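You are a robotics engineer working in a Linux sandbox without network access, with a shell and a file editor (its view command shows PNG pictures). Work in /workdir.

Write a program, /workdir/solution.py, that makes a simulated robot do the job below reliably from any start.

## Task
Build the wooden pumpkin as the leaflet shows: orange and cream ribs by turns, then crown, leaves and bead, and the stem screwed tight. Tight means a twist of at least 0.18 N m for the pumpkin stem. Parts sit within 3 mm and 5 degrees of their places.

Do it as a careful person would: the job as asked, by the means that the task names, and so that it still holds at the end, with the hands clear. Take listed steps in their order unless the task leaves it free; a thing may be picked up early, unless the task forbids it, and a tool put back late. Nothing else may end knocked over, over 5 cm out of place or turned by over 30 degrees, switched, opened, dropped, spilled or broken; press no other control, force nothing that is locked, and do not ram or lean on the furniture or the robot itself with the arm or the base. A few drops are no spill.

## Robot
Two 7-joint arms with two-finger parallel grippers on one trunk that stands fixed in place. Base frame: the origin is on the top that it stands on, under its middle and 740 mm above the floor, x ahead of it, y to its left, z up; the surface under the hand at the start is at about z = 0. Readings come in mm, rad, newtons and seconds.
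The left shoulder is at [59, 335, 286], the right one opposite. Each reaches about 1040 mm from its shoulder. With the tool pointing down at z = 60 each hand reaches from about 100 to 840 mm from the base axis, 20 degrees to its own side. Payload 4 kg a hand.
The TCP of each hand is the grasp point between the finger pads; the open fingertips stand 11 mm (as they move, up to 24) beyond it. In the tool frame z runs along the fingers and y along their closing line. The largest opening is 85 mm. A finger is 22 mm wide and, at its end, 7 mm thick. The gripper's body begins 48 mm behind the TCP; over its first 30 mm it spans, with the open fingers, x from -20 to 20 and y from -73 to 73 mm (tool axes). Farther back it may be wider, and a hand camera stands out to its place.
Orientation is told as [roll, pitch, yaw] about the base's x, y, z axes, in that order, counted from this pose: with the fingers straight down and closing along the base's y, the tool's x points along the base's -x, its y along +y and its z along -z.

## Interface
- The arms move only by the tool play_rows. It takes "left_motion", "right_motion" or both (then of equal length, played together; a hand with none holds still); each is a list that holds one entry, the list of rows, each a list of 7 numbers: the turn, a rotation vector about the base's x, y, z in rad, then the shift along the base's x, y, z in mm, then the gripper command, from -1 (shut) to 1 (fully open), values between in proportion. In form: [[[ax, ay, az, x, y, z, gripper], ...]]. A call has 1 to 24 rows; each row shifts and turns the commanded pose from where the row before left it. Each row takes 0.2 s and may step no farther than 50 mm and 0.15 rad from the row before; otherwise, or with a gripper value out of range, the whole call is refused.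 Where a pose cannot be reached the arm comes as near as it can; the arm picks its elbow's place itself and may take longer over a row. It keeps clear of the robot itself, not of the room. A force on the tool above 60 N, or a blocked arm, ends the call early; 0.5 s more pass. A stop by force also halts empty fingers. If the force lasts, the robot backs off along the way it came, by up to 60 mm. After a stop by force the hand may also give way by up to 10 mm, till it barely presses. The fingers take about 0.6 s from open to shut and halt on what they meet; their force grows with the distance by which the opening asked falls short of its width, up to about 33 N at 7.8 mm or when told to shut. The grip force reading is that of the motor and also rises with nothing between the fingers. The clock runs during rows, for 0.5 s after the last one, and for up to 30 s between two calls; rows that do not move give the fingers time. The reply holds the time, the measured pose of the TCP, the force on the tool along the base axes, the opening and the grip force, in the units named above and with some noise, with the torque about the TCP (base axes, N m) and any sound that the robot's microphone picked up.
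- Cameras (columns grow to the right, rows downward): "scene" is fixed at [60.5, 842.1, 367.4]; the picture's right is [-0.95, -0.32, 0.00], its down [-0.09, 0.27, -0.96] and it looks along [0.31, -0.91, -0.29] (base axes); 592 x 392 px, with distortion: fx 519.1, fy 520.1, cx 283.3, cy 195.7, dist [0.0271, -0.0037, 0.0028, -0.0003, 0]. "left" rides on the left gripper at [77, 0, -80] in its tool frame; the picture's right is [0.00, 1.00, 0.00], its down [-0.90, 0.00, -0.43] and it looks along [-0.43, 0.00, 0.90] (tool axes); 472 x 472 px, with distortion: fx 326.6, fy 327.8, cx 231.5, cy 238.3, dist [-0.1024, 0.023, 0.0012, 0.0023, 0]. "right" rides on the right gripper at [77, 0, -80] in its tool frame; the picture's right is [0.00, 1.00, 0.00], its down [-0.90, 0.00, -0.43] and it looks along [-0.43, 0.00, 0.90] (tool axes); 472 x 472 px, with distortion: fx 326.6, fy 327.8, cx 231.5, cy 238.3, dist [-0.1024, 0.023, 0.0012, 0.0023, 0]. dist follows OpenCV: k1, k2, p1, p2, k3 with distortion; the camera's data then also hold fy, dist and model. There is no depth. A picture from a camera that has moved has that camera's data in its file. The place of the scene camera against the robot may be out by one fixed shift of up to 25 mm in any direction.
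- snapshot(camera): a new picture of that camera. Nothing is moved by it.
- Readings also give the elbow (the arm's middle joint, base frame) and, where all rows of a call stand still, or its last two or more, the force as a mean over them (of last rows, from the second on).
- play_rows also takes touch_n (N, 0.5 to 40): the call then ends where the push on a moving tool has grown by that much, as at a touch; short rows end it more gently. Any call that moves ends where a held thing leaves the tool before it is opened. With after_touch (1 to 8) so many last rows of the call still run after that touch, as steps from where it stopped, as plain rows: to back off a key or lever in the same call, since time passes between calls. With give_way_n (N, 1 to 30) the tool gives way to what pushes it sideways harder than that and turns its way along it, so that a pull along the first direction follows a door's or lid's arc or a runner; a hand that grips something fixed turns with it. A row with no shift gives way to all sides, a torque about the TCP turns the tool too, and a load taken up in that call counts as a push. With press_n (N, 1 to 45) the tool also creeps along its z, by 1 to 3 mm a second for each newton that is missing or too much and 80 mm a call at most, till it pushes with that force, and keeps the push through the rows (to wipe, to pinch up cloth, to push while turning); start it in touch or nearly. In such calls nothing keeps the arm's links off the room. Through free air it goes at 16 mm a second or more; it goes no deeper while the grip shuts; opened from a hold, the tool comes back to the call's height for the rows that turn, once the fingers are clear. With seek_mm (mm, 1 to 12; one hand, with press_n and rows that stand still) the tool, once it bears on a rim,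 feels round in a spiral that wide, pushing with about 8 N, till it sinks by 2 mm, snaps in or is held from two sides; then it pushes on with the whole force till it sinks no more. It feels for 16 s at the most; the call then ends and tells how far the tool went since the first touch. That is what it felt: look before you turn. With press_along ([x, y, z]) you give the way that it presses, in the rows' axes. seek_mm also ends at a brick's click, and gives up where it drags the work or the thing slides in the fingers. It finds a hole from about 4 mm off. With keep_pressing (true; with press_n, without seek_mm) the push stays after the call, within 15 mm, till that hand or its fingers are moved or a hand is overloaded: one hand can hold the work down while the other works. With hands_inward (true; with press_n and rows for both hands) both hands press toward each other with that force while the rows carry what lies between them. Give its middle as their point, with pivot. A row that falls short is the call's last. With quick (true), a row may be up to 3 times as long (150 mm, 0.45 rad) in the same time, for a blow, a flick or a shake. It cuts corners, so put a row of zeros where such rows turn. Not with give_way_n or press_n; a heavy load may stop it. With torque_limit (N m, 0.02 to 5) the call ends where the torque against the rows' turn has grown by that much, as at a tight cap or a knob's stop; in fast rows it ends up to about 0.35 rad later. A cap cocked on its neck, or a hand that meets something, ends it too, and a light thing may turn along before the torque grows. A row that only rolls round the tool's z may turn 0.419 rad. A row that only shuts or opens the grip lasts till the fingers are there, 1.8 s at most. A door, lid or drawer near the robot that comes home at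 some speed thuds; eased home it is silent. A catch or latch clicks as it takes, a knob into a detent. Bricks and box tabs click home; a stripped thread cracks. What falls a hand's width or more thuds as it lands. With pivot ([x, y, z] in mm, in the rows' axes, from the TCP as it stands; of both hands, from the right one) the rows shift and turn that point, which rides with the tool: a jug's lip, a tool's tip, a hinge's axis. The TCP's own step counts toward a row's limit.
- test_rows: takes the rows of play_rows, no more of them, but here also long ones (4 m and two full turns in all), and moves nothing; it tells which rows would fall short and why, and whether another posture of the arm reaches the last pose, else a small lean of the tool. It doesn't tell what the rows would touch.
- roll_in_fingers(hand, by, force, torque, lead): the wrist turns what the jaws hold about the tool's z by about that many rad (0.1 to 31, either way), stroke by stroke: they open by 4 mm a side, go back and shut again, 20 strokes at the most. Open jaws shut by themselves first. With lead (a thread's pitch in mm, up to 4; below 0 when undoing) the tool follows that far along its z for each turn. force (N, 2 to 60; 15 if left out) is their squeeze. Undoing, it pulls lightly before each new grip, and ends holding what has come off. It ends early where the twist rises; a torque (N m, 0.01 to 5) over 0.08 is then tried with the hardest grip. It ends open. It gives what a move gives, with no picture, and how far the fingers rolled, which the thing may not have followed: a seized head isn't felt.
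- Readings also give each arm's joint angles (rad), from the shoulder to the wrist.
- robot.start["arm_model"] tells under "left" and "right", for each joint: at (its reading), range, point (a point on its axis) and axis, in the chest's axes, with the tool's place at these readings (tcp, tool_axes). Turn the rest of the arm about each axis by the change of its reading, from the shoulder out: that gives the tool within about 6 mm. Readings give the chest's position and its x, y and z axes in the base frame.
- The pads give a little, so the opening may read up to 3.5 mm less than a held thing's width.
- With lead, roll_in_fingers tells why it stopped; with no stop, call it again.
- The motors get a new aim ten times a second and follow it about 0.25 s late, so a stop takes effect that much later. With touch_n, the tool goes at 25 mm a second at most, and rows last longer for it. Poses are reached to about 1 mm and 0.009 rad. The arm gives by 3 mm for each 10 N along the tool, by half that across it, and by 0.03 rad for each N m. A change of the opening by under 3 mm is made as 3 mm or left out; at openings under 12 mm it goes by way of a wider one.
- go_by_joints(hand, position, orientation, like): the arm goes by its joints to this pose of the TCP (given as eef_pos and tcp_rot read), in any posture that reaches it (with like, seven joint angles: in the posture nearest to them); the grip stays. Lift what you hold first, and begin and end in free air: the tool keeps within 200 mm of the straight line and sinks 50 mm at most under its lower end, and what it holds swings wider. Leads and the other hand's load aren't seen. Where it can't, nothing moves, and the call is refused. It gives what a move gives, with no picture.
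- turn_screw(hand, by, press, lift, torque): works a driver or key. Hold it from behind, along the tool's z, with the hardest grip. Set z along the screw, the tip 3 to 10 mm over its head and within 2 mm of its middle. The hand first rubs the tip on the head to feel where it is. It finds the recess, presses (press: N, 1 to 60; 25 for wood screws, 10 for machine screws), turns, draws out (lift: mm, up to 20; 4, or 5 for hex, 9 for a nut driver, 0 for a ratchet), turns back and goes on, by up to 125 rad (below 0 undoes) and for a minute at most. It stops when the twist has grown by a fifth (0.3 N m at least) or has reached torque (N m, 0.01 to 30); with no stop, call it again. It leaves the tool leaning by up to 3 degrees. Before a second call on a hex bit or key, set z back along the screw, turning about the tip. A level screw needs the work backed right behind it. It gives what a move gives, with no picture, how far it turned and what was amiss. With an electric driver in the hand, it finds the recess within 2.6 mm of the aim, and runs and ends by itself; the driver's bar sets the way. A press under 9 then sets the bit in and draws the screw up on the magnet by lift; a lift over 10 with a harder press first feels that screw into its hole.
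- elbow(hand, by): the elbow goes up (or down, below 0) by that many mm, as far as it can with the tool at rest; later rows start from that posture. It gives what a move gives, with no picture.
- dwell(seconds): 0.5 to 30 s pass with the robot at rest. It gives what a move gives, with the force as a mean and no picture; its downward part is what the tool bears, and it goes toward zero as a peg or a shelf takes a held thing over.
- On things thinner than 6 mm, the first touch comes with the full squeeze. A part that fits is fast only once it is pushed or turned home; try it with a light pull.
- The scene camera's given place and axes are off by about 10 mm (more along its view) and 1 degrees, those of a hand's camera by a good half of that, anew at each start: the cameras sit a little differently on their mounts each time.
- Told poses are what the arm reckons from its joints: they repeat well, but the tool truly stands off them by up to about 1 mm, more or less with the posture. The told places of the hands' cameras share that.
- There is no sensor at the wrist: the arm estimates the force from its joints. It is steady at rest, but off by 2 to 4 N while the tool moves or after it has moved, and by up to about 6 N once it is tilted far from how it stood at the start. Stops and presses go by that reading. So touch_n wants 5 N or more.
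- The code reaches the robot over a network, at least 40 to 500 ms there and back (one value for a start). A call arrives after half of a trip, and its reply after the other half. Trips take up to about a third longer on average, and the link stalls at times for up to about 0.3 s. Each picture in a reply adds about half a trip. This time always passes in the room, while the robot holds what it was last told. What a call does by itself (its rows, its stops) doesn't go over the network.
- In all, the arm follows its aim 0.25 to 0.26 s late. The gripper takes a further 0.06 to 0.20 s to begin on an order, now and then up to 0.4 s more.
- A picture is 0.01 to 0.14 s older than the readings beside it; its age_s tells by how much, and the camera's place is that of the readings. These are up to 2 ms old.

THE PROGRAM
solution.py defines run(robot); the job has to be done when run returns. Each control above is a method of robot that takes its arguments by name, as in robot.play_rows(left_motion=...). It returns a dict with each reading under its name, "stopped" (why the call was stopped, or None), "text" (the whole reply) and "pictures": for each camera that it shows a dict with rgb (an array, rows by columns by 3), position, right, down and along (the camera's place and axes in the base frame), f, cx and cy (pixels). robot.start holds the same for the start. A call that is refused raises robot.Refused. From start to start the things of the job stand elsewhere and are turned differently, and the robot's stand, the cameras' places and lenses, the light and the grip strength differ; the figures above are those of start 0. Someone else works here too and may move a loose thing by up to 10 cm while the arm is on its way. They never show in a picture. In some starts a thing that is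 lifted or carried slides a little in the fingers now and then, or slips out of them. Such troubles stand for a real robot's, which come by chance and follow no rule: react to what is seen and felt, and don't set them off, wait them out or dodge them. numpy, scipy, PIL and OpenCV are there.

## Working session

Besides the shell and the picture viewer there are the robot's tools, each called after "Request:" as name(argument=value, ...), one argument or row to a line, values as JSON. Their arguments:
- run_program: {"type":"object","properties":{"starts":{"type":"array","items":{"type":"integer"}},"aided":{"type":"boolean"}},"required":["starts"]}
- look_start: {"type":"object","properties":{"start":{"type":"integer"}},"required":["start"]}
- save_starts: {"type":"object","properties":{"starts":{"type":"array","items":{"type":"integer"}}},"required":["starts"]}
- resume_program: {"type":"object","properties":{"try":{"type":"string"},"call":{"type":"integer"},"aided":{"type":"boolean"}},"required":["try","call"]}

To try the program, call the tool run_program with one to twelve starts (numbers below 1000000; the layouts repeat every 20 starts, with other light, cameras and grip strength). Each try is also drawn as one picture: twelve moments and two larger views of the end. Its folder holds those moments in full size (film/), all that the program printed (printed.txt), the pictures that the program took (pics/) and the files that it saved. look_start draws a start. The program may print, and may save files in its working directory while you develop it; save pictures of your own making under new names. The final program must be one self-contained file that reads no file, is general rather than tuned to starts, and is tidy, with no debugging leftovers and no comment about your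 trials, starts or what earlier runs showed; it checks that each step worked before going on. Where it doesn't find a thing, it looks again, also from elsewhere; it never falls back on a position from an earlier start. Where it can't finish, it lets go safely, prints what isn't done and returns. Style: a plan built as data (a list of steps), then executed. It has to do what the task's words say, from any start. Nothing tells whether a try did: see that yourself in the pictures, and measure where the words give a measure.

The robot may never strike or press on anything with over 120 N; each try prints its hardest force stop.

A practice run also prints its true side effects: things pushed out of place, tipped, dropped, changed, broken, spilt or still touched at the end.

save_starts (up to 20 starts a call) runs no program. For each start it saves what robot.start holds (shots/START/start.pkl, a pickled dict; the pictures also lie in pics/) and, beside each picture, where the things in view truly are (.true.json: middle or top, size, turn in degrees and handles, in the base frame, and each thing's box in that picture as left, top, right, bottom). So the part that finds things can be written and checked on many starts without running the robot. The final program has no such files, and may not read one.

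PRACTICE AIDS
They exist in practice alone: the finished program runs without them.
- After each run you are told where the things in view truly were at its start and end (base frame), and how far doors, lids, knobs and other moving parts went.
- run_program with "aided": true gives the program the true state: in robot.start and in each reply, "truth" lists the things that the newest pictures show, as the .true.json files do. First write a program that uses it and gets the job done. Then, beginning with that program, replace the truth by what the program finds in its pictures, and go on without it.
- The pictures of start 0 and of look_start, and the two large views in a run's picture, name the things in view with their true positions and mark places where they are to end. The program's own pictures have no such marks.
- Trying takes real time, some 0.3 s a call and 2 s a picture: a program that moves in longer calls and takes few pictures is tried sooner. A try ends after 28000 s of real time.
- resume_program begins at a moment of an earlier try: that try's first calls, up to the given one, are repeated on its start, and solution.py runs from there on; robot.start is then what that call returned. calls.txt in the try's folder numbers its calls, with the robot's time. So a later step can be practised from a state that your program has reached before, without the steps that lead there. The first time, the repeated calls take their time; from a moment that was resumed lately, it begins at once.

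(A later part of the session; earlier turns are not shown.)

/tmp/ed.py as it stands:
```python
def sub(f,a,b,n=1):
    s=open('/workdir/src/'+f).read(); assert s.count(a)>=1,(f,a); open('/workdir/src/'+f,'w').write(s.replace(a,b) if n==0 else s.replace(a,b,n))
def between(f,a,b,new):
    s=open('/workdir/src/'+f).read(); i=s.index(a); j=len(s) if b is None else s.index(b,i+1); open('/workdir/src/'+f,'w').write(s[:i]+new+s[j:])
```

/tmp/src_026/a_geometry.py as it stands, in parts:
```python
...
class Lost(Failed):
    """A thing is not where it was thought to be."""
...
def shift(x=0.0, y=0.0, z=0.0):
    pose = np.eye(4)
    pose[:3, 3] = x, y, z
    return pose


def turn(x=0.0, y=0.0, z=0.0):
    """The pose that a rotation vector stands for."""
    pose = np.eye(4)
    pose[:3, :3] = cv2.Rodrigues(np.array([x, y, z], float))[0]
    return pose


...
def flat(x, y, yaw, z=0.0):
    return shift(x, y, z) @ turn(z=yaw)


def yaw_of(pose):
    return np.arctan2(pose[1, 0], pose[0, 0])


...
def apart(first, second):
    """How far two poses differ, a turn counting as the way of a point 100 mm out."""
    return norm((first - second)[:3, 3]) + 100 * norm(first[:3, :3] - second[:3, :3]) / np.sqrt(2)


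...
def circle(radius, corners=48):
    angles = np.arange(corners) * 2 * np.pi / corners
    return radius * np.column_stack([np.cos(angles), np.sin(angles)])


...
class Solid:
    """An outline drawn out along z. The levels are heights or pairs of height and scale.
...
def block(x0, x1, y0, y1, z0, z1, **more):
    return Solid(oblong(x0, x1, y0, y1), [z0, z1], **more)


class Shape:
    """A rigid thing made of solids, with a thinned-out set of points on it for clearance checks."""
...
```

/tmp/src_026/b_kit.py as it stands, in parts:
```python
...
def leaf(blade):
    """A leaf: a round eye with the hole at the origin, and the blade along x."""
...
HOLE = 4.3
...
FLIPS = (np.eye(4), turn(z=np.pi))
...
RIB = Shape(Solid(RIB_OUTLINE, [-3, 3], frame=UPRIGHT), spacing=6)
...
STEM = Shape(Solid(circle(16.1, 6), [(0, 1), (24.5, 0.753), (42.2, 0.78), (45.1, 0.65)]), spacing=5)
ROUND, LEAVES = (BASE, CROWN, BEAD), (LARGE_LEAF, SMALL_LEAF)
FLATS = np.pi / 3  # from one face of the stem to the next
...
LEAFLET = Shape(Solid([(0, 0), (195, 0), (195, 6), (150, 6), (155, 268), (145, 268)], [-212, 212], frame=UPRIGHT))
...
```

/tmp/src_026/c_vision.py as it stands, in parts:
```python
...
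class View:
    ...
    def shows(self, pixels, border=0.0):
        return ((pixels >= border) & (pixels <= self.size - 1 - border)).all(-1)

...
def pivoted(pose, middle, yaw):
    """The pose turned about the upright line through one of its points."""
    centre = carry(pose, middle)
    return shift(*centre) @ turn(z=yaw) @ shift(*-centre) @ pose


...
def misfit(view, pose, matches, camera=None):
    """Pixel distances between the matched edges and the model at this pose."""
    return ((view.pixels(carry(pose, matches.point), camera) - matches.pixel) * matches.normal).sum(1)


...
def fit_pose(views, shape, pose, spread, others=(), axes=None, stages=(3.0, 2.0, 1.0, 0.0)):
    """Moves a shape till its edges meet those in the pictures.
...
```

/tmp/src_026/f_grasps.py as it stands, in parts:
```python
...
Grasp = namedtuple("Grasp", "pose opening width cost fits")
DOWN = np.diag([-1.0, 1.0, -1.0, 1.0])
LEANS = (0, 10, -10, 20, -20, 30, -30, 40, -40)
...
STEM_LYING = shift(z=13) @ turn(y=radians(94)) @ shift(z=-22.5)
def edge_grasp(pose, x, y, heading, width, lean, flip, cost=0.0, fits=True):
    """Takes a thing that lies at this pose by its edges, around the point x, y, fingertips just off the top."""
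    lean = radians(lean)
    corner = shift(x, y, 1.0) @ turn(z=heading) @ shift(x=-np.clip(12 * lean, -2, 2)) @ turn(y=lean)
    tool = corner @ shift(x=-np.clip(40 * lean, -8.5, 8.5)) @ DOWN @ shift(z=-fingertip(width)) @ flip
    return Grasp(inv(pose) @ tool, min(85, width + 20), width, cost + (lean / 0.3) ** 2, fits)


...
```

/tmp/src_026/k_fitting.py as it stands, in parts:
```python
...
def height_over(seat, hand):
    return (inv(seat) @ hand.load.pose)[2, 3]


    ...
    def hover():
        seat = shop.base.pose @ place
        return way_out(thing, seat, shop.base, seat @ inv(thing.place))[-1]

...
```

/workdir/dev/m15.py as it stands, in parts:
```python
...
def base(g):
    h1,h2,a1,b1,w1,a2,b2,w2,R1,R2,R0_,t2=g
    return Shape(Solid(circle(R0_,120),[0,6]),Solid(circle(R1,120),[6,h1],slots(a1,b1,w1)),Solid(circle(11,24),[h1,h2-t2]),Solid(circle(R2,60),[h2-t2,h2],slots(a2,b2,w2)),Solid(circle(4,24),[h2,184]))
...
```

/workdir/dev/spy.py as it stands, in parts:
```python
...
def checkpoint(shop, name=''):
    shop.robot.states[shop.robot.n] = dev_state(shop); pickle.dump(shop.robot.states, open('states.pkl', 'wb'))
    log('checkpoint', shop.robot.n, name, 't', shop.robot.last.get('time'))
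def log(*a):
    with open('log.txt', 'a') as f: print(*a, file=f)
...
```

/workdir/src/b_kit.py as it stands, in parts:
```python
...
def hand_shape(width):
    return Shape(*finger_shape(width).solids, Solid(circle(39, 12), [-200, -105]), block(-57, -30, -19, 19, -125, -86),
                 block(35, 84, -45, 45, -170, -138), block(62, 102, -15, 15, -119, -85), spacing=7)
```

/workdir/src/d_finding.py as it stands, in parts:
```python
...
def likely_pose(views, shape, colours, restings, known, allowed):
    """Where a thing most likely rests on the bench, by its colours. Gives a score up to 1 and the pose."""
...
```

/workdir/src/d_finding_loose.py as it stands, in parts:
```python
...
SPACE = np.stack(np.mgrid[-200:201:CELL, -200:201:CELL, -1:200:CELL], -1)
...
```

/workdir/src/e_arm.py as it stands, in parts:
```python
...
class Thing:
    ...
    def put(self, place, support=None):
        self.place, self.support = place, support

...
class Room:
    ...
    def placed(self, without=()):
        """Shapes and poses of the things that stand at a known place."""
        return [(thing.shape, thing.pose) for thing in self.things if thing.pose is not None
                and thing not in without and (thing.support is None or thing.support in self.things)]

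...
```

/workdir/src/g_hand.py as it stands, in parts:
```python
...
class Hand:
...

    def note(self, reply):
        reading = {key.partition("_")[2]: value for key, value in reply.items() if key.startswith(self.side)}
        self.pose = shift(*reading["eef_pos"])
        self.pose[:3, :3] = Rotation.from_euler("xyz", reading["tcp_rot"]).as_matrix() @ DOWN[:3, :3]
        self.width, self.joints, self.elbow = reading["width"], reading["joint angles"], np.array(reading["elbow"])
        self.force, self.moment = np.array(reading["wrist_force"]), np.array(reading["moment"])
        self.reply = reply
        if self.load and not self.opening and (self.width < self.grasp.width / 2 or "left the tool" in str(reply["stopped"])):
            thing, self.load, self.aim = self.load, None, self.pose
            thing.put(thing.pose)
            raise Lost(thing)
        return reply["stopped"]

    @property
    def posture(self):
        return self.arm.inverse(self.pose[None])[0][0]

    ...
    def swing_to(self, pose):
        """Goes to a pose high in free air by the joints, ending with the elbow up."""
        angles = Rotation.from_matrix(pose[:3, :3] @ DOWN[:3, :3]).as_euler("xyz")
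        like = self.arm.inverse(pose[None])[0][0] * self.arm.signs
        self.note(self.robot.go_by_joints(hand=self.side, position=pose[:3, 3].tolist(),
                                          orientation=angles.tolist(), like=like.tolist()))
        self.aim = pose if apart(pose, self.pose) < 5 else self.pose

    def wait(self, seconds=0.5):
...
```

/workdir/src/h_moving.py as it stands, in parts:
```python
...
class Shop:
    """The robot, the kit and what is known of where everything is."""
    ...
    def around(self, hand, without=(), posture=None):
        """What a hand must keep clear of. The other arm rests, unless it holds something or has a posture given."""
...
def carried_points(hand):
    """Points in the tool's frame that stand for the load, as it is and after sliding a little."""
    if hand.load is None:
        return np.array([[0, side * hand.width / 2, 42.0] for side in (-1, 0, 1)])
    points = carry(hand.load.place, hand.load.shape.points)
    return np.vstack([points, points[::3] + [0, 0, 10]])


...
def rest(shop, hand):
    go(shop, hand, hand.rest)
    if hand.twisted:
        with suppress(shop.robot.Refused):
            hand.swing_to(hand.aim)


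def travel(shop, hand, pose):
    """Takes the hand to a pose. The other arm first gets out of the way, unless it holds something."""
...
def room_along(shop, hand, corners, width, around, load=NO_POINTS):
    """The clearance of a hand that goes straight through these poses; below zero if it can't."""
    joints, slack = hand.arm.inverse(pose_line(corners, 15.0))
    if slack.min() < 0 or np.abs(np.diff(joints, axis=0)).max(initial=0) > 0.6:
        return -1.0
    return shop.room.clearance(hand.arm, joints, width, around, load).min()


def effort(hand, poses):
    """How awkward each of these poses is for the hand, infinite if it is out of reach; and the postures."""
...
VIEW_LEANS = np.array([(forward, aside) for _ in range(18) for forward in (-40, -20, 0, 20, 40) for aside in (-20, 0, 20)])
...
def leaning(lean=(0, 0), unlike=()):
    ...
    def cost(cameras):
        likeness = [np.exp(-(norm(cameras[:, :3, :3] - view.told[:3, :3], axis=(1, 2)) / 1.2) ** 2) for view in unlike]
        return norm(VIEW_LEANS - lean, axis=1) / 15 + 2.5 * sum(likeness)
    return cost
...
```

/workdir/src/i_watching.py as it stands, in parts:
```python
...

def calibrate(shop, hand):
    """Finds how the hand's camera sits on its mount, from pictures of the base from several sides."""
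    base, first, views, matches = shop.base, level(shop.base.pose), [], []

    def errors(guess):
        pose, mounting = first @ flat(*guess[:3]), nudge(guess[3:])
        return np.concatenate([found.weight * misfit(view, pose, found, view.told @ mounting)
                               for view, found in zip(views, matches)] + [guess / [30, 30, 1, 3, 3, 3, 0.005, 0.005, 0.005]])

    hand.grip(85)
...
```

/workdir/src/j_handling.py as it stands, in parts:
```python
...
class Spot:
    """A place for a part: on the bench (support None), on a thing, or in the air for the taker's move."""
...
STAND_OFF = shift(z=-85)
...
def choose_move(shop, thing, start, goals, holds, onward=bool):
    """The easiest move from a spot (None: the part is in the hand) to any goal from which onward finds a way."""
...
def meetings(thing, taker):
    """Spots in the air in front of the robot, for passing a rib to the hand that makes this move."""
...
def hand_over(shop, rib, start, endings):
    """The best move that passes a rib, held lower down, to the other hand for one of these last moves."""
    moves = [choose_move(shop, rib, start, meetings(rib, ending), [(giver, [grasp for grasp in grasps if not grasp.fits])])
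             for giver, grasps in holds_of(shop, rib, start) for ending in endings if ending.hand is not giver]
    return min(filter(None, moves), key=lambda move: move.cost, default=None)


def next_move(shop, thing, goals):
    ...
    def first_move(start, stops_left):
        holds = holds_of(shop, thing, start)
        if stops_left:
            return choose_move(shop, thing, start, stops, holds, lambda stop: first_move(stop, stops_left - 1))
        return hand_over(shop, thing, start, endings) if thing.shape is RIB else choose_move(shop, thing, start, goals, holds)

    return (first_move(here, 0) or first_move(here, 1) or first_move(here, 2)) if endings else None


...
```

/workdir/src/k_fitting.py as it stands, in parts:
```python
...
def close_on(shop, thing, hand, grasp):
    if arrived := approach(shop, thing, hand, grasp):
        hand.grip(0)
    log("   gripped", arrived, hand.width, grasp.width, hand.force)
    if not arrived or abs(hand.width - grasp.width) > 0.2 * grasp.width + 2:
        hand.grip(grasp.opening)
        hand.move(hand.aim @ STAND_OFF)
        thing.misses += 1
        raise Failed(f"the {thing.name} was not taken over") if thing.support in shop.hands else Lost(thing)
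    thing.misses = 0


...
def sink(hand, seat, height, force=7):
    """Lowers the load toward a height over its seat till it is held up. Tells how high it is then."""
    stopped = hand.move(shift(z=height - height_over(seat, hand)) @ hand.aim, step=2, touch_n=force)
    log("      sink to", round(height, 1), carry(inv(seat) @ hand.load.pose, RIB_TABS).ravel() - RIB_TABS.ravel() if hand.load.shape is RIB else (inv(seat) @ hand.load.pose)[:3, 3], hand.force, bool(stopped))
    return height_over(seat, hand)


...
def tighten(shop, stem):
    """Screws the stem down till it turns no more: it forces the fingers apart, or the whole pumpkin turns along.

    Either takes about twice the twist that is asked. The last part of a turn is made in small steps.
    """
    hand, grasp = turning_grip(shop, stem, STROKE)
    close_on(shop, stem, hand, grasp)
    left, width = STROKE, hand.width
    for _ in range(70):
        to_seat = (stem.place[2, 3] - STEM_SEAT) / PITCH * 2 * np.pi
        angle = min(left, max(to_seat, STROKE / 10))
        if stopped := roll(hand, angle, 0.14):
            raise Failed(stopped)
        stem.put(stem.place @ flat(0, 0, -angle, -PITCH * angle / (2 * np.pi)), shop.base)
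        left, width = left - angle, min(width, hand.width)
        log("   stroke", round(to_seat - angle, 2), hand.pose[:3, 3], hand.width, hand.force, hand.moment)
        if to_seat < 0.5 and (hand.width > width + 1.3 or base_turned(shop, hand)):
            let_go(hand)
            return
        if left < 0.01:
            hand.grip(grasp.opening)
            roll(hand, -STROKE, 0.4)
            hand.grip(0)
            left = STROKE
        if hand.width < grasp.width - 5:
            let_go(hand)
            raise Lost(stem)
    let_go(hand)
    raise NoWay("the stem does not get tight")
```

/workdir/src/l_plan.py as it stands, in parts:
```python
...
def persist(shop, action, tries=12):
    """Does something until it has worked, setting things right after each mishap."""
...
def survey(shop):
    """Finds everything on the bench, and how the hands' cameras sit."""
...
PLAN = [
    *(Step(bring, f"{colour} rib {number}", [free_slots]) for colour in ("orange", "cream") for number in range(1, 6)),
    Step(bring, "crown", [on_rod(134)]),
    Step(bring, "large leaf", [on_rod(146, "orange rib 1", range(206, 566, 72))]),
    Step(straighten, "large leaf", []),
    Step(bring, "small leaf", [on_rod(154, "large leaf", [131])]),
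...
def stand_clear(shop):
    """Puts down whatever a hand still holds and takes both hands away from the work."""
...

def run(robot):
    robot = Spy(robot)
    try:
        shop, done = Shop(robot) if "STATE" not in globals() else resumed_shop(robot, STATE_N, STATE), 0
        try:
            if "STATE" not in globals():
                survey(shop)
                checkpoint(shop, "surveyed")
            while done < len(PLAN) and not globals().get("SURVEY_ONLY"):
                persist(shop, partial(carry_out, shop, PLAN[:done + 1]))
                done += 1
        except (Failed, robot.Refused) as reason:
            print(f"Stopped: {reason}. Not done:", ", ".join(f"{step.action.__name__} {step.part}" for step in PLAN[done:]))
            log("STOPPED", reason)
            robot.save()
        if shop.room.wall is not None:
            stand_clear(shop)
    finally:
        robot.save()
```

```bash
cd /workdir; cat dev/ed.py; cat dev/sum.py; ls runs | cut -d_ -f1 | uniq -c | tail -12
```

```text
def sub(f,a,b,n=1):
    s=open('/workdir/src/'+f).read(); assert s.count(a)>=1,(f,a); open('/workdir/src/'+f,'w').write(s.replace(a,b) if n==0 else s.replace(a,b,n))
def between(f,a,b,new):
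    s=open('/workdir/src/'+f).read(); i=s.index(a); j=len(s) if b is None else s.index(b,i+1); open('/workdir/src/'+f,'w').write(s[:i]+new+s[j:])
import sys,re,glob
for run in sys.argv[1:]:
  for d in sorted(glob.glob(f'/workdir/runs/{run}*')):
    L=open(d+'/log.txt').read().split('\n'); out=[]; cur=None
    for l in L:
        m=re.match(r'(\w[\w ]*?) (left|right) cost (\S+) to (.*) call (\d+) t (\S+)',l)
        if m: out.append(f"\n  {m[1].replace('orange rib ','o').replace('cream rib ','c')} {m[2][0]} c{m[3]} {'' if m[4]=='base' else m[4]} @{m[5]}:"); continue
        m=re.match(r'\s+sink to (\S+) \[(.*?)\] .* (True|False)',l)
        if m: v=m[2].split(); out.append(f" ({float(v[0]):.1f},{float(v[1]):.1f},{float(v[2]):.1f})"); continue
        if l.startswith(('MISHAP','NOTE')) or l.startswith('STOPPED') or 'MOVED' in l or 'SOUND' in l or 'STOPPED' in l or 'seek' in l: out.append(' | '+re.sub(r'play_rows STOPPED: stopped in row \d+ \(\w+ hand\):|; the commanded.*|array|\s(?=\s)','',l.strip())[:110]) if 'torque grew' not in l else None
        if l.startswith('   sits'): out.append(' sits'+re.sub(r'^   sits [a-z ]+?( \d)? (\d\.\d+) .*',r'\2',l))
    print(d.split('/')[-1],''.join(out))
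      4 015
      1 016
      1 017
      3 018
     12 019
     12 020
      6 021
     12 022
     12 023
      6 024
      6 025
      6 026
```

```bash
cd /workdir; for f in src/*.py; do awk -v f=$f 'length($0)>120 && $0 !~ /^ *(log|checkpoint)\(/ {print f":"NR": "$0}' $f; done
```

```text
src/b_kit.py:38:     [(16.4, 134), (16.4, 120.2), (19.2, 120.2), (19.2, 114.7), (20.5, 113.4), (29.8, 113.4), (31.1, 114.7), (31.1, 120.2)],
src/b_kit.py:50: LARGE_LEAF = leaf([(7.7, 10.5), (14.2, 15.6), (20.8, 18.7), (28.4, 20), (37.9, 18.9), (47.4, 15), (56.8, 9.2), (66.6, 0)])
src/b_kit.py:52: BEAD = Shape(Solid(circle(14, 36), [(0, 0.9), (3.5, 0.975), (7, 1), (10.5, 0.975), (14, 0.9)], [circle(HOLE, 16)]), spacing=5)
src/d_finding.py:95:     """The pose on the bench at which a shape is most of its colours and has most bench round it, and a score up to 1."""
src/d_finding.py:140:     poses = [pivoted(pose, shape.middle, yaw) for _, pose in rough for yaw in (0, np.pi)[:1 if shape in (*ROUND, LEAFLET) else 2]]
src/d_finding_loose.py:9:     """For each pixel: 1 for these colours, -1 for the bench top. Other things (colours, shape, pose) account for theirs."""
src/d_finding_loose.py:19:     """How far the pictures agree that the part is at each of these points, up to 1. Low points are the likelier ones."""
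src/d_finding_loose.py:23:         nearness = view.shows(pixels) * np.minimum(330 / norm(points - view.pose[:3, 3], axis=-1), 1.2).reshape(len(points), -1) ** 2
src/d_finding_loose.py:30:     """The few poses, found by chance and climbing, at which a shape best fills a field over SPACE; and the best one's score."""
src/d_finding_loose.py:66:     alike = [turn(z=k * FLATS) for k in range(6)] if thing.shape is STEM else [np.eye(4), shift(z=thing.shape.high[2]) @ turn(x=np.pi)]
src/f_grasps.py:12: RIB_STATIONS = [(50, 28.5, 8, 25), (63.2, 37.3, 35, 21), (75.7, 48.9, 51, 21), (84.4, 64.6, 70, 21), (88.2, 85.5, 90, 21),
src/f_grasps.py:72:     return grasps + [edge_grasp(STEM_LYING, 10 - 0.17 * lean, 0, 0, 26, lean, flip, abs(lean) / 15 - (lean / 17) ** 2, False)
src/f_grasps.py:78:     return [Grasp(flat(0, 0, radians(heading), 155) @ turn(y=radians(lean)) @ DOWN @ shift(z=-8), 32, 8, (lean / 20) ** 2, False)
src/g_hand.py:29:         if self.load and not self.opening and (self.width < self.grasp.width / 2 or "left the tool" in str(reply["stopped"])):
src/h_moving.py:117:     cost = 4 * np.maximum(0.3 - slack, 0) + (np.maximum(stretch - 400, 0) / 200) ** 2 + 12 * np.maximum(np.abs(joints[:, 0]) - 2.1, 0)
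src/h_moving.py:121: VIEW_LEANS = np.array([(forward, aside) for _ in range(18) for forward in (-40, -20, 0, 20, 40) for aside in (-20, 0, 20)])
src/i_watching.py:41:                                for view, found in zip(views, matches)] + [guess / [30, 30, 1, 3, 3, 3, 0.005, 0.005, 0.005]])
src/i_watching.py:45:     for lean, distance in [((0, 0), 290), ((-20, 0), 250), ((0, 20), 240), ((20, 0), 250), ((0, -20), 290), ((-20, 0), 240)]:
src/i_watching.py:78:         fit = max((fit_pose([view], thing.shape, seat @ turn(z=yaw) @ turn(y=droop), (1, 1, 3, 0.04, 0.2, 0.1), others, seat)
src/i_watching.py:100:         slides = np.array([shift(x, 0, z) @ turn(y=angle) for x, z, angle in itertools.product(parts, parts, parts / 65)])
src/j_finding_again.py:13:     poses = [flat(x, outward * y, outward * radians(yaw), z) @ turn(y=radians(lean)) @ DOWN for yaw in range(first_yaw, 331, 70)]
src/j_finding_again.py:27:     score, pose = likely_pose(views, shape, colours, thing.restings, shop.room.placed(members) + shop.room.fixed, allowed)
src/j_handling.py:69:         costs, joints = np.array([grasp.cost + 0.7 * (hand is not shop.working) for grasp in grasps]), hand.posture[None]
src/j_handling.py:112:     poses = np.array([flat(x, y, radians(yaw), 330) @ turn(x=radians(tilt)) @ turn(y=radians(lean)) @ shift(*-thing.shape.middle)
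src/j_handling.py:115:     costs = effort(taker.hand, poses @ taker.grasp.pose)[0] + effort(taker.hand, poses @ taker.grasp.pose @ STAND_OFF)[0]
src/j_handling.py:132:     moves = [choose_move(shop, rib, start, meetings(rib, ending), [(giver, [grasp for grasp in grasps if not grasp.fits])])
src/j_handling.py:149:         return hand_over(shop, thing, start, endings) if thing.shape is RIB else choose_move(shop, thing, start, goals, holds)
src/j_handling.py:169:     """One of the holds, by chance, with which a part can be moved this way. Only what lies flat follows a press well."""
src/k_fitting.py:111:     move = choose_move(shop, base, Spot(base.place), spots, [(hand, base.grasps) for hand in shop.hands if not hand.load])
src/k_fitting.py:218:     high = thing.shape is RIB and room_along(shop, hand, [above], hand.width, shop.around(hand), carried_points(hand)) > 5
src/l_plan.py:64:     return lambda shop, part: [flat(0, 0, yaw_of(shop.things[reference].seat.place) + radians(angle), height) for angle in angles]
src/l_plan.py:110:             print(f"Stopped: {reason}. Not done:", ", ".join(f"{step.action.__name__} {step.part}" for step in PLAN[done:]))
```

```bash
cd /workdir; cp -r src /tmp/src_pre_tidy; cat > /tmp/tidy1.py <<'EOF'
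exec(open('/workdir/dev/ed.py').read())
# b_kit
sub('b_kit.py','''    [(16.4, 134), (16.4, 120.2), (19.2, 120.2), (19.2, 114.7), (20.5, 113.4), (29.8, 113.4), (31.1, 114.7), (31.1, 120.2)],
''','''    [(16.4, 134), (16.4, 120.2), (19.2, 120.2), (19.2, 114.7), (20.5, 113.4), (29.8, 113.4), (31.1, 114.7),
     (31.1, 120.2)],
''')
sub('b_kit.py','''LARGE_LEAF = leaf([(7.7, 10.5), (14.2, 15.6), (20.8, 18.7), (28.4, 20), (37.9, 18.9), (47.4, 15), (56.8, 9.2), (66.6, 0)])
''','''LARGE_LEAF = leaf([(7.7, 10.5), (14.2, 15.6), (20.8, 18.7), (28.4, 20), (37.9, 18.9), (47.4, 15), (56.8, 9.2),
                   (66.6, 0)])
''')
sub('b_kit.py','''BEAD = Shape(Solid(circle(14, 36), [(0, 0.9), (3.5, 0.975), (7, 1), (10.5, 0.975), (14, 0.9)], [circle(HOLE, 16)]), spacing=5)
''','''BEAD = Shape(Solid(circle(14, 36), [(0, 0.9), (3.5, 0.975), (7, 1), (10.5, 0.975), (14, 0.9)], [circle(HOLE, 16)]),
             spacing=5)
''')
sub('b_kit.py','''block(62, 102, -15, 15, -119, -85), spacing=7)
''','''block(62, 102, -15, 15, -119, -85), spacing=7)

''')
# d_finding
sub('d_finding.py','''    """The pose on the bench at which a shape is most of its colours and has most bench round it, and a score up to 1."""
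''','''    """A score up to 1 and the pose at which a shape is most of its colours and has most bench round it."""
''')
sub('d_finding.py','''    poses = [pivoted(pose, shape.middle, yaw) for _, pose in rough for yaw in (0, np.pi)[:1 if shape in (*ROUND, LEAFLET) else 2]]
''','''    yaws = [0] if shape in (*ROUND, LEAFLET) else [0, np.pi]
    poses = [pivoted(pose, shape.middle, yaw) for _, pose in rough for yaw in yaws]
''')
sub('d_finding_loose.py','''    """For each pixel: 1 for these colours, -1 for the bench top. Other things (colours, shape, pose) account for theirs."""
''','''    """For each pixel 1 for these colours, -1 for the bench top. Others (colours, shape, pose) account for theirs."""
''')
sub('d_finding_loose.py','''    """How far the pictures agree that the part is at each of these points, up to 1. Low points are the likelier ones."""
    total, weight = 0.0, 0.6
    for view, image in zip(views, votes):
        pixels = view.pixels(points.reshape(len(points), -1, 3))
        nearness = view.shows(pixels) * np.minimum(330 / norm(points - view.pose[:3, 3], axis=-1), 1.2).reshape(len(points), -1) ** 2
''','''    """How far the pictures agree that the part is at each of these points, up to 1. Low points are likelier."""
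    total, weight, table = 0.0, 0.6, points.reshape(len(points), -1, 3)
    for view, image in zip(views, votes):
        pixels = view.pixels(table)
        nearness = view.shows(pixels) * np.minimum(330 / norm(table - view.pose[:3, 3], axis=-1), 1.2) ** 2
''')
sub('d_finding_loose.py','''    """The few poses, found by chance and climbing, at which a shape best fills a field over SPACE; and the best one's score."""
''','''    """A score and the few poses, found by chance and climbing, at which a shape best fills a field over SPACE."""
''')
sub('d_finding_loose.py','''    alike = [turn(z=k * FLATS) for k in range(6)] if thing.shape is STEM else [np.eye(4), shift(z=thing.shape.high[2]) @ turn(x=np.pi)]
''','''    turned_over = shift(z=thing.shape.high[2]) @ turn(x=np.pi)
    alike = [turn(z=k * FLATS) for k in range(6)] if thing.shape is STEM else [np.eye(4), turned_over]
''')
# f_grasps
sub('f_grasps.py','''RIB_STATIONS = [(50, 28.5, 8, 25), (63.2, 37.3, 35, 21), (75.7, 48.9, 51, 21), (84.4, 64.6, 70, 21), (88.2, 85.5, 90, 21),
                (84.8, 105.5, 109, 21), (76, 121.4, 129, 21.5), (53, 132, 180, 22), (25.1, 123.7, 0, 21)]
''','''RIB_STATIONS = [(50, 28.5, 8, 25), (63.2, 37.3, 35, 21), (75.7, 48.9, 51, 21), (84.4, 64.6, 70, 21),
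                (88.2, 85.5, 90, 21), (84.8, 105.5, 109, 21), (76, 121.4, 129, 21.5), (53, 132, 180, 22),
                (25.1, 123.7, 0, 21)]
''')
sub('f_grasps.py','''    return grasps + [edge_grasp(STEM_LYING, 10 - 0.17 * lean, 0, 0, 26, lean, flip, abs(lean) / 15 - (lean / 17) ** 2, False)
                     for lean in (*LEANS, 45, 50, 55, 60) for flip in FLIPS]
''','''    for lean, flip in itertools.product((*LEANS, 45, 50, 55, 60), FLIPS):
        cost = abs(lean) / 15 - (lean / 17) ** 2
        grasps.append(edge_grasp(STEM_LYING, 10 - 0.17 * lean, 0, 0, 26, lean, flip, cost, False))
    return grasps
''')
sub('f_grasps.py','''    return [Grasp(flat(0, 0, radians(heading), 155) @ turn(y=radians(lean)) @ DOWN @ shift(z=-8), 32, 8, (lean / 20) ** 2, False)
            for heading in range(0, 360, 30) for lean in (0, 20, -20)]
''','''    return [Grasp(flat(0, 0, radians(heading), 155) @ turn(y=radians(lean)) @ DOWN @ shift(z=-8),
                  32, 8, (lean / 20) ** 2, False) for heading in range(0, 360, 30) for lean in (0, 20, -20)]
''')
# g_hand
sub('g_hand.py','''    def note(self, reply):
        reading''','''    def note(self, reply):
        """Takes in the readings of a reply, and notices a load that is gone. Tells why the call stopped, if it did."""
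        reading''')
sub('g_hand.py','''        self.force, self.moment = np.array(reading["wrist_force"]), np.array(reading["moment"])
        self.reply = reply
        if self.load and not self.opening and (self.width < self.grasp.width / 2 or "left the tool" in str(reply["stopped"])):
            thing, self.load, self.aim = self.load, None, self.pose
            thing.put(thing.pose)
            raise Lost(thing)
        return reply["stopped"]
''','''        stopped = reply.get("stopped")
        if self.load and not self.opening and (self.width < self.grasp.width / 2 or "left the tool" in str(stopped)):
            thing, self.load, self.aim = self.load, None, self.pose
            thing.put(thing.pose)
            raise Lost(thing)
        return stopped
''')
sub('g_hand.py','''        """Goes to a pose high in free air by the joints, ending with the elbow up."""
''','''        """Goes to a pose high in free air by the joints, ending with the elbow up; or stays, if there is no way."""
''')
sub('g_hand.py','''        self.note(self.robot.go_by_joints(hand=self.side, position=pose[:3, 3].tolist(),
                                          orientation=angles.tolist(), like=like.tolist()))
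        self.aim = pose if apart(pose, self.pose) < 5 else self.pose
''','''        with suppress(self.robot.Refused):
            self.note(self.robot.go_by_joints(hand=self.side, position=pose[:3, 3].tolist(),
                                              orientation=angles.tolist(), like=like.tolist()))
            self.aim = pose if apart(pose, self.pose) < 5 else self.pose
''')
# h_moving
sub('h_moving.py','''        with suppress(shop.robot.Refused):
            hand.swing_to(hand.aim)
''','''        hand.swing_to(hand.aim)
''')
sub('h_moving.py','''    cost = 4 * np.maximum(0.3 - slack, 0) + (np.maximum(stretch - 400, 0) / 200) ** 2 + 12 * np.maximum(np.abs(joints[:, 0]) - 2.1, 0)
''','''    cost = (4 * np.maximum(0.3 - slack, 0) + (np.maximum(stretch - 400, 0) / 200) ** 2
            + 12 * np.maximum(np.abs(joints[:, 0]) - 2.1, 0))
''')
sub('h_moving.py','''VIEW_LEANS = np.array([(forward, aside) for _ in range(18) for forward in (-40, -20, 0, 20, 40) for aside in (-20, 0, 20)])
VIEW_TURNS = np.array([turn(z=radians(20 * (k // 15))) @ turn(radians(aside), radians(forward)) @ DOWN
                       for k, (forward, aside) in enumerate(VIEW_LEANS)])
''','''# The ways to hold the tool for a picture: its heading and how it leans forward and aside, in degrees.
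VIEW_ANGLES = np.array([*itertools.product(range(0, 360, 20), (-40, -20, 0, 20, 40), (-20, 0, 20))])
VIEW_TURNS = np.array([turn(z=heading) @ turn(aside, ahead) @ DOWN for heading, ahead, aside in radians(VIEW_ANGLES)])
''')
sub('h_moving.py','norm(VIEW_LEANS - lean, axis=1)','norm(VIEW_ANGLES[:, 1:] - lean, axis=1)')
# i_watching
sub('i_watching.py','''def calibrate(shop, hand):
''','''# The pictures for that: how the tool leans and how far off the camera is.
CALIBRATION_VIEWS = [((0, 0), 290), ((-20, 0), 250), ((0, 20), 240), ((20, 0), 250), ((0, -20), 290), ((-20, 0), 240)]


def calibrate(shop, hand):
'''.replace('The pictures for that:','The pictures that calibrate a camera:'))
sub('i_watching.py','''        return np.concatenate([found.weight * misfit(view, pose, found, view.told @ mounting)
                               for view, found in zip(views, matches)] + [guess / [30, 30, 1, 3, 3, 3, 0.005, 0.005, 0.005]])
''','''        misfits = [found.weight * misfit(view, pose, found, view.told @ mounting) for view, found in zip(views, matches)]
        return np.concatenate([*misfits, guess / [30, 30, 1, 3, 3, 3, 0.005, 0.005, 0.005]])
'''.replace('misfits','edges'))
sub('i_watching.py','''    for lean, distance in [((0, 0), 290), ((-20, 0), 250), ((0, 20), 240), ((20, 0), 250), ((0, -20), 290), ((-20, 0), 240)]:
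''','''    for lean, distance in CALIBRATION_VIEWS:
''')
sub('i_watching.py','''        fit = max((fit_pose([view], thing.shape, seat @ turn(z=yaw) @ turn(y=droop), (1, 1, 3, 0.04, 0.2, 0.1), others, seat)
                   for yaw in (0, -0.15, 0.15, -0.3, 0.3) for droop in (0, 0.14)), key=lambda fit: fit.count)
''','''        poses = [seat @ turn(z=yaw) @ turn(y=droop) for yaw in (0, -0.15, 0.15, -0.3, 0.3) for droop in (0, 0.14)]
        fits = [fit_pose([view], thing.shape, pose, (1, 1, 3, 0.04, 0.2, 0.1), others, seat) for pose in poses]
        fit = max(fits, key=lambda fit: fit.count)
''')
sub('i_watching.py','''        slides = np.array([shift(x, 0, z) @ turn(y=angle) for x, z, angle in itertools.product(parts, parts, parts / 65)])
''','''        slides = np.array([shift(x, 0, z) @ turn(y=tip) for x, z, tip in itertools.product(parts, parts, parts / 65)])
''')
# j_finding_again
sub('j_finding_again.py','''    poses = [flat(x, outward * y, outward * radians(yaw), z) @ turn(y=radians(lean)) @ DOWN for yaw in range(first_yaw, 331, 70)]
''','''    poses = [flat(x, outward * y, outward * radians(yaw), z) @ turn(y=radians(lean)) @ DOWN
             for yaw in range(first_yaw, 331, 70)]
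''')
sub('j_finding_again.py','''    score, pose = likely_pose(views, shape, colours, thing.restings, shop.room.placed(members) + shop.room.fixed, allowed)
''','''    known = shop.room.placed(members) + shop.room.fixed
    score, pose = likely_pose(views, shape, colours, thing.restings, known, allowed)
''')
# j_handling
sub('j_handling.py','''        costs, joints = np.array([grasp.cost + 0.7 * (hand is not shop.working) for grasp in grasps]), hand.posture[None]
''','''        costs = np.array([grasp.cost + 0.7 * (hand is not shop.working) for grasp in grasps])
        joints = hand.posture[None]
''')
sub('j_handling.py','''    poses = np.array([flat(x, y, radians(yaw), 330) @ turn(x=radians(tilt)) @ turn(y=radians(lean)) @ shift(*-thing.shape.middle)
                      for x, y in ((380, 0), (380, 130), (380, -130), (280, 0)) for yaw in range(0, 360, 30)
                      for tilt, lean in slants])
    costs = effort(taker.hand, poses @ taker.grasp.pose)[0] + effort(taker.hand, poses @ taker.grasp.pose @ STAND_OFF)[0]
''','''    poses = np.array([flat(x, y, radians(yaw), 330) @ turn(x=radians(tilt)) @ turn(y=radians(lean))
                      for x, y in ((380, 0), (380, 130), (380, -130), (280, 0)) for yaw in range(0, 360, 30)
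                      for tilt, lean in slants]) @ shift(*-thing.shape.middle)
    tools = poses @ taker.grasp.pose
    costs = effort(taker.hand, tools)[0] + effort(taker.hand, tools @ STAND_OFF)[0]
''')
sub('j_handling.py','''    moves = [choose_move(shop, rib, start, meetings(rib, ending), [(giver, [grasp for grasp in grasps if not grasp.fits])])
             for giver, grasps in holds_of(shop, rib, start) for ending in endings if ending.hand is not giver]
''','''    holds = [(giver, [grasp for grasp in grasps if not grasp.fits]) for giver, grasps in holds_of(shop, rib, start)]
    moves = [choose_move(shop, rib, start, meetings(rib, ending), [(giver, grasps)])
             for giver, grasps in holds for ending in endings if ending.hand is not giver]
''')
sub('j_handling.py','''        holds = holds_of(shop, thing, start)
        if stops_left:
            return choose_move(shop, thing, start, stops, holds, lambda stop: first_move(stop, stops_left - 1))
        return hand_over(shop, thing, start, endings) if thing.shape is RIB else choose_move(shop, thing, start, goals, holds)
''','''        holds = holds_of(shop, thing, start)
        if stops_left:
            return choose_move(shop, thing, start, stops, holds, lambda stop: first_move(stop, stops_left - 1))
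        if thing.shape is RIB:
            return hand_over(shop, thing, start, endings)
        return choose_move(shop, thing, start, goals, holds)
''')
sub('j_handling.py','''    """One of the holds, by chance, with which a part can be moved this way. Only what lies flat follows a press well."""
''','''    """A hold, picked by chance, with which a part can be moved this way. Only what lies flat follows a press well."""
''')
# k_fitting
sub('k_fitting.py','''    move = choose_move(shop, base, Spot(base.place), spots, [(hand, base.grasps) for hand in shop.hands if not hand.load])
''','''    holds = [(hand, base.grasps) for hand in shop.hands if hand.load is None]
    move = choose_move(shop, base, Spot(base.place), spots, holds)
''')
sub('k_fitting.py','''    high = thing.shape is RIB and room_along(shop, hand, [above], hand.width, shop.around(hand), carried_points(hand)) > 5
    travel(shop, hand, above if high else hover())
''','''    room = room_along(shop, hand, [above], hand.width, shop.around(hand), carried_points(hand))
    travel(shop, hand, above if thing.shape is RIB and room > 5 else hover())
''')
sub('k_fitting.py','''    stopped = hand.move(shift(z=height - height_over(seat, hand)) @ hand.aim, step=2, touch_n=force)
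''','''    hand.move(shift(z=height - height_over(seat, hand)) @ hand.aim, step=2, touch_n=force)
''')
sub('k_fitting.py','hand.force, bool(stopped))','FORCE(hand), True)')
for f in ('k_fitting.py',):
    sub(f,'hand.force','FORCE(hand)',0); sub(f,', hand.moment','',0)
# l_plan
sub('l_plan.py','''    return lambda shop, part: [flat(0, 0, yaw_of(shop.things[reference].seat.place) + radians(angle), height) for angle in angles]
''','''    def places(shop, _):
        return [flat(0, 0, yaw_of(shop.things[reference].seat.place) + radians(angle), height) for angle in angles]
    return places
''')
between('l_plan.py','def run(robot):',None,'''def build(shop):
    """Works through the plan. Prints what is not done if it has to give up."""
    done = 0
    try:
        survey(shop)
        checkpoint(shop, "surveyed")
        while done < len(PLAN):
            persist(shop, partial(carry_out, shop, PLAN[:done + 1]))
            done += 1
    except (Failed, shop.robot.Refused) as reason:
        log("STOPPED", reason)
        print(f"Stopped: {reason}.")
        print("Not done:", ", ".join(f"{step.action.__name__} {step.part}" for step in PLAN[done:]))


def run(robot):
    shop = Shop(robot)
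    build(shop)
    if shop.room.wall is not None:
        stand_clear(shop)
''')
EOF
python /tmp/tidy1.py; cat dev/so.py dev/short.py dev/drop.py dev/some.py; cat dev/state.py; grep -n "VIEW_LEANS\|\.reply\|\.force\|\.moment" -r src dev/*.py | head -20
```

```text
SURVEY_ONLY=1


PLAN = [Step(bring, n, [free_slots]) for n in ("orange rib 1", "cream rib 1", "orange rib 2", "cream rib 2", "orange rib 3", "cream rib 3")]


# ---- dev only: drops parts on purpose, short plan
_follow, _dropped = Hand.follow, {}
_rng = np.random.default_rng()
def follow(self, way):
    thing = self.load
    if thing and _dropped.get(thing.name, 0) < DROP_TIMES.get(thing.name, 1) and self.robot.may_drop:
        line = np.vstack([joint_line(a, b, 0.05) for a, b in zip(way, way[1:])])
        if len(line) > 8:
            k = int(_rng.integers(1, len(line) - 4)); _dropped[thing.name] = _dropped.get(thing.name, 0) + 1
            keep = lambda l: [l[0], *l[1:-1:4], l[-1]]
            _follow(self, keep(line[:k + 1]))
            log("NOTE DROP", thing.name, thing.middle, "call", self.robot.n)
            self.opening = self.width + 14; _follow(self, keep(line[k:k + 5])); self.grip(0)
            return None
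    return _follow(self, way)
Hand.follow = follow
Spy.may_drop = True
DROP_TIMES = {}

DROP_TIMES = {f"{c} rib {n}": int(_rng.random() < 0.4) for c in ("orange", "cream") for n in range(1, 6)}
import pickle,sys,numpy as np
def plain(o):
    if isinstance(o,dict): return {k:plain(v) for k,v in o.items()}
    if isinstance(o,(list,tuple)): return [plain(v) for v in o]
    if isinstance(o,(np.ndarray,np.generic)): return o.tolist()
    return o
st=pickle.load(open(f'/workdir/runs/{sys.argv[1]}/states.pkl','rb'))[int(sys.argv[2])]
open('/workdir/dev/_state.py','w').write(f'\nSTATE_N={sys.argv[2]}\nSTATE={plain(st)!r}\n')
dev/e10.py:8:        print(hand.side, hand.mounting[:3, 3], np.degrees(turn_between(np.eye(4), hand.mounting)), shop.base.pose[:2, 3], np.degrees(yaw_of(shop.base.pose)), hand.reply['time'])
dev/e10.py:10:        def err(t): log(t, hand.reply['time'], (hand.pose - hand.aim)[:3, 3], 1000 * turn_between(hand.aim, hand.pose), hand.force)
dev/e11.py:22:        log('width', hand.width, hand.force, (inv(tool) @ hand.pose)[:3, 3])
dev/e11.py:25:        log(hand.move(way[1], step=5, touch_n=12), hand.force)
dev/e11.py:45:            e0 = err(); f0 = hand.force
dev/e11.py:46:            st = hand.move(shift(z=-1) @ tool, step=2, touch_n=7); f1 = hand.force; hand.wait()
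dev/e11.py:47:            log((dx, dy), 'before', e0, 'after', err(), 'F', f1 - f0, hand.force - f0, hand.moment, bool(st))
dev/e7.py:5:        print(t, h.side, 't', h.reply['time'], 'q', np.array(h.reply[h.side + '_joint angles']) * h.arm.signs, 'plan', h.posture, 'elbow off', round(norm(h.arm.forward(h.posture[None])[1][0] - h.elbow)), 'err', round(apart(h.pose, h.aim), 1))
dev/e8.py:5:        print(t, h.side, 't', h.reply['time'], 'q', np.array(h.reply[h.side + '_joint angles']) * h.arm.signs, 'plan', h.posture, 'elbow off', round(norm(h.arm.forward(h.posture[None])[1][0] - h.elbow)), 'err', round(apart(h.pose, h.aim), 1))
dev/e8.py:14:            print(h.reply['text'][:100])
dev/e8.py:28:        h.move(shift(150)@h.aim); print(h.reply['text'][:400]); print(h.pose[:3,3])
dev/e8.py:29:        h.move(shift(-30)@h.aim); print(h.reply['text'][:100]); print(h.pose[:3,3])
dev/e9.py:8:            print(hand.side, hand.mounting[:3, 3], np.degrees(turn_between(np.eye(4), hand.mounting)), shop.base.pose[:2, 3], np.degrees(yaw_of(shop.base.pose)), hand.reply['time'])
dev/mock.py:6:    if len(poses): self.aim=self.pose=poses[-1]; self.force=self.moment=0; self.robot.last['time']+=0.2*len(poses)+0.7
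dev/r3.py:5:    if np.isfinite(e).all(): out.append((k//15*20,VIEW_LEANS[k],round(room_along(shop,hand,[tool,tool@STAND_OFF],0,shop.around(hand,[b])),1),*terms(shop.room,hand.arm,j,0,shop.around(hand,[b]))))
dev/t6.py:13:    print(dist,k,VIEW_LEANS[k],costs[k].round(1),poses[k,:3,3],shop.room.clearance(other.arm,joints[k:k+1],other.width,shop.around(other),carried_points(other)))
dev/x1.py:10:        log('ROLL', by, hand.pose[2, 3] - z, hand.reply["text"][:900], [t for t in shop.robot.truth if 'stem' in t['name']])
```

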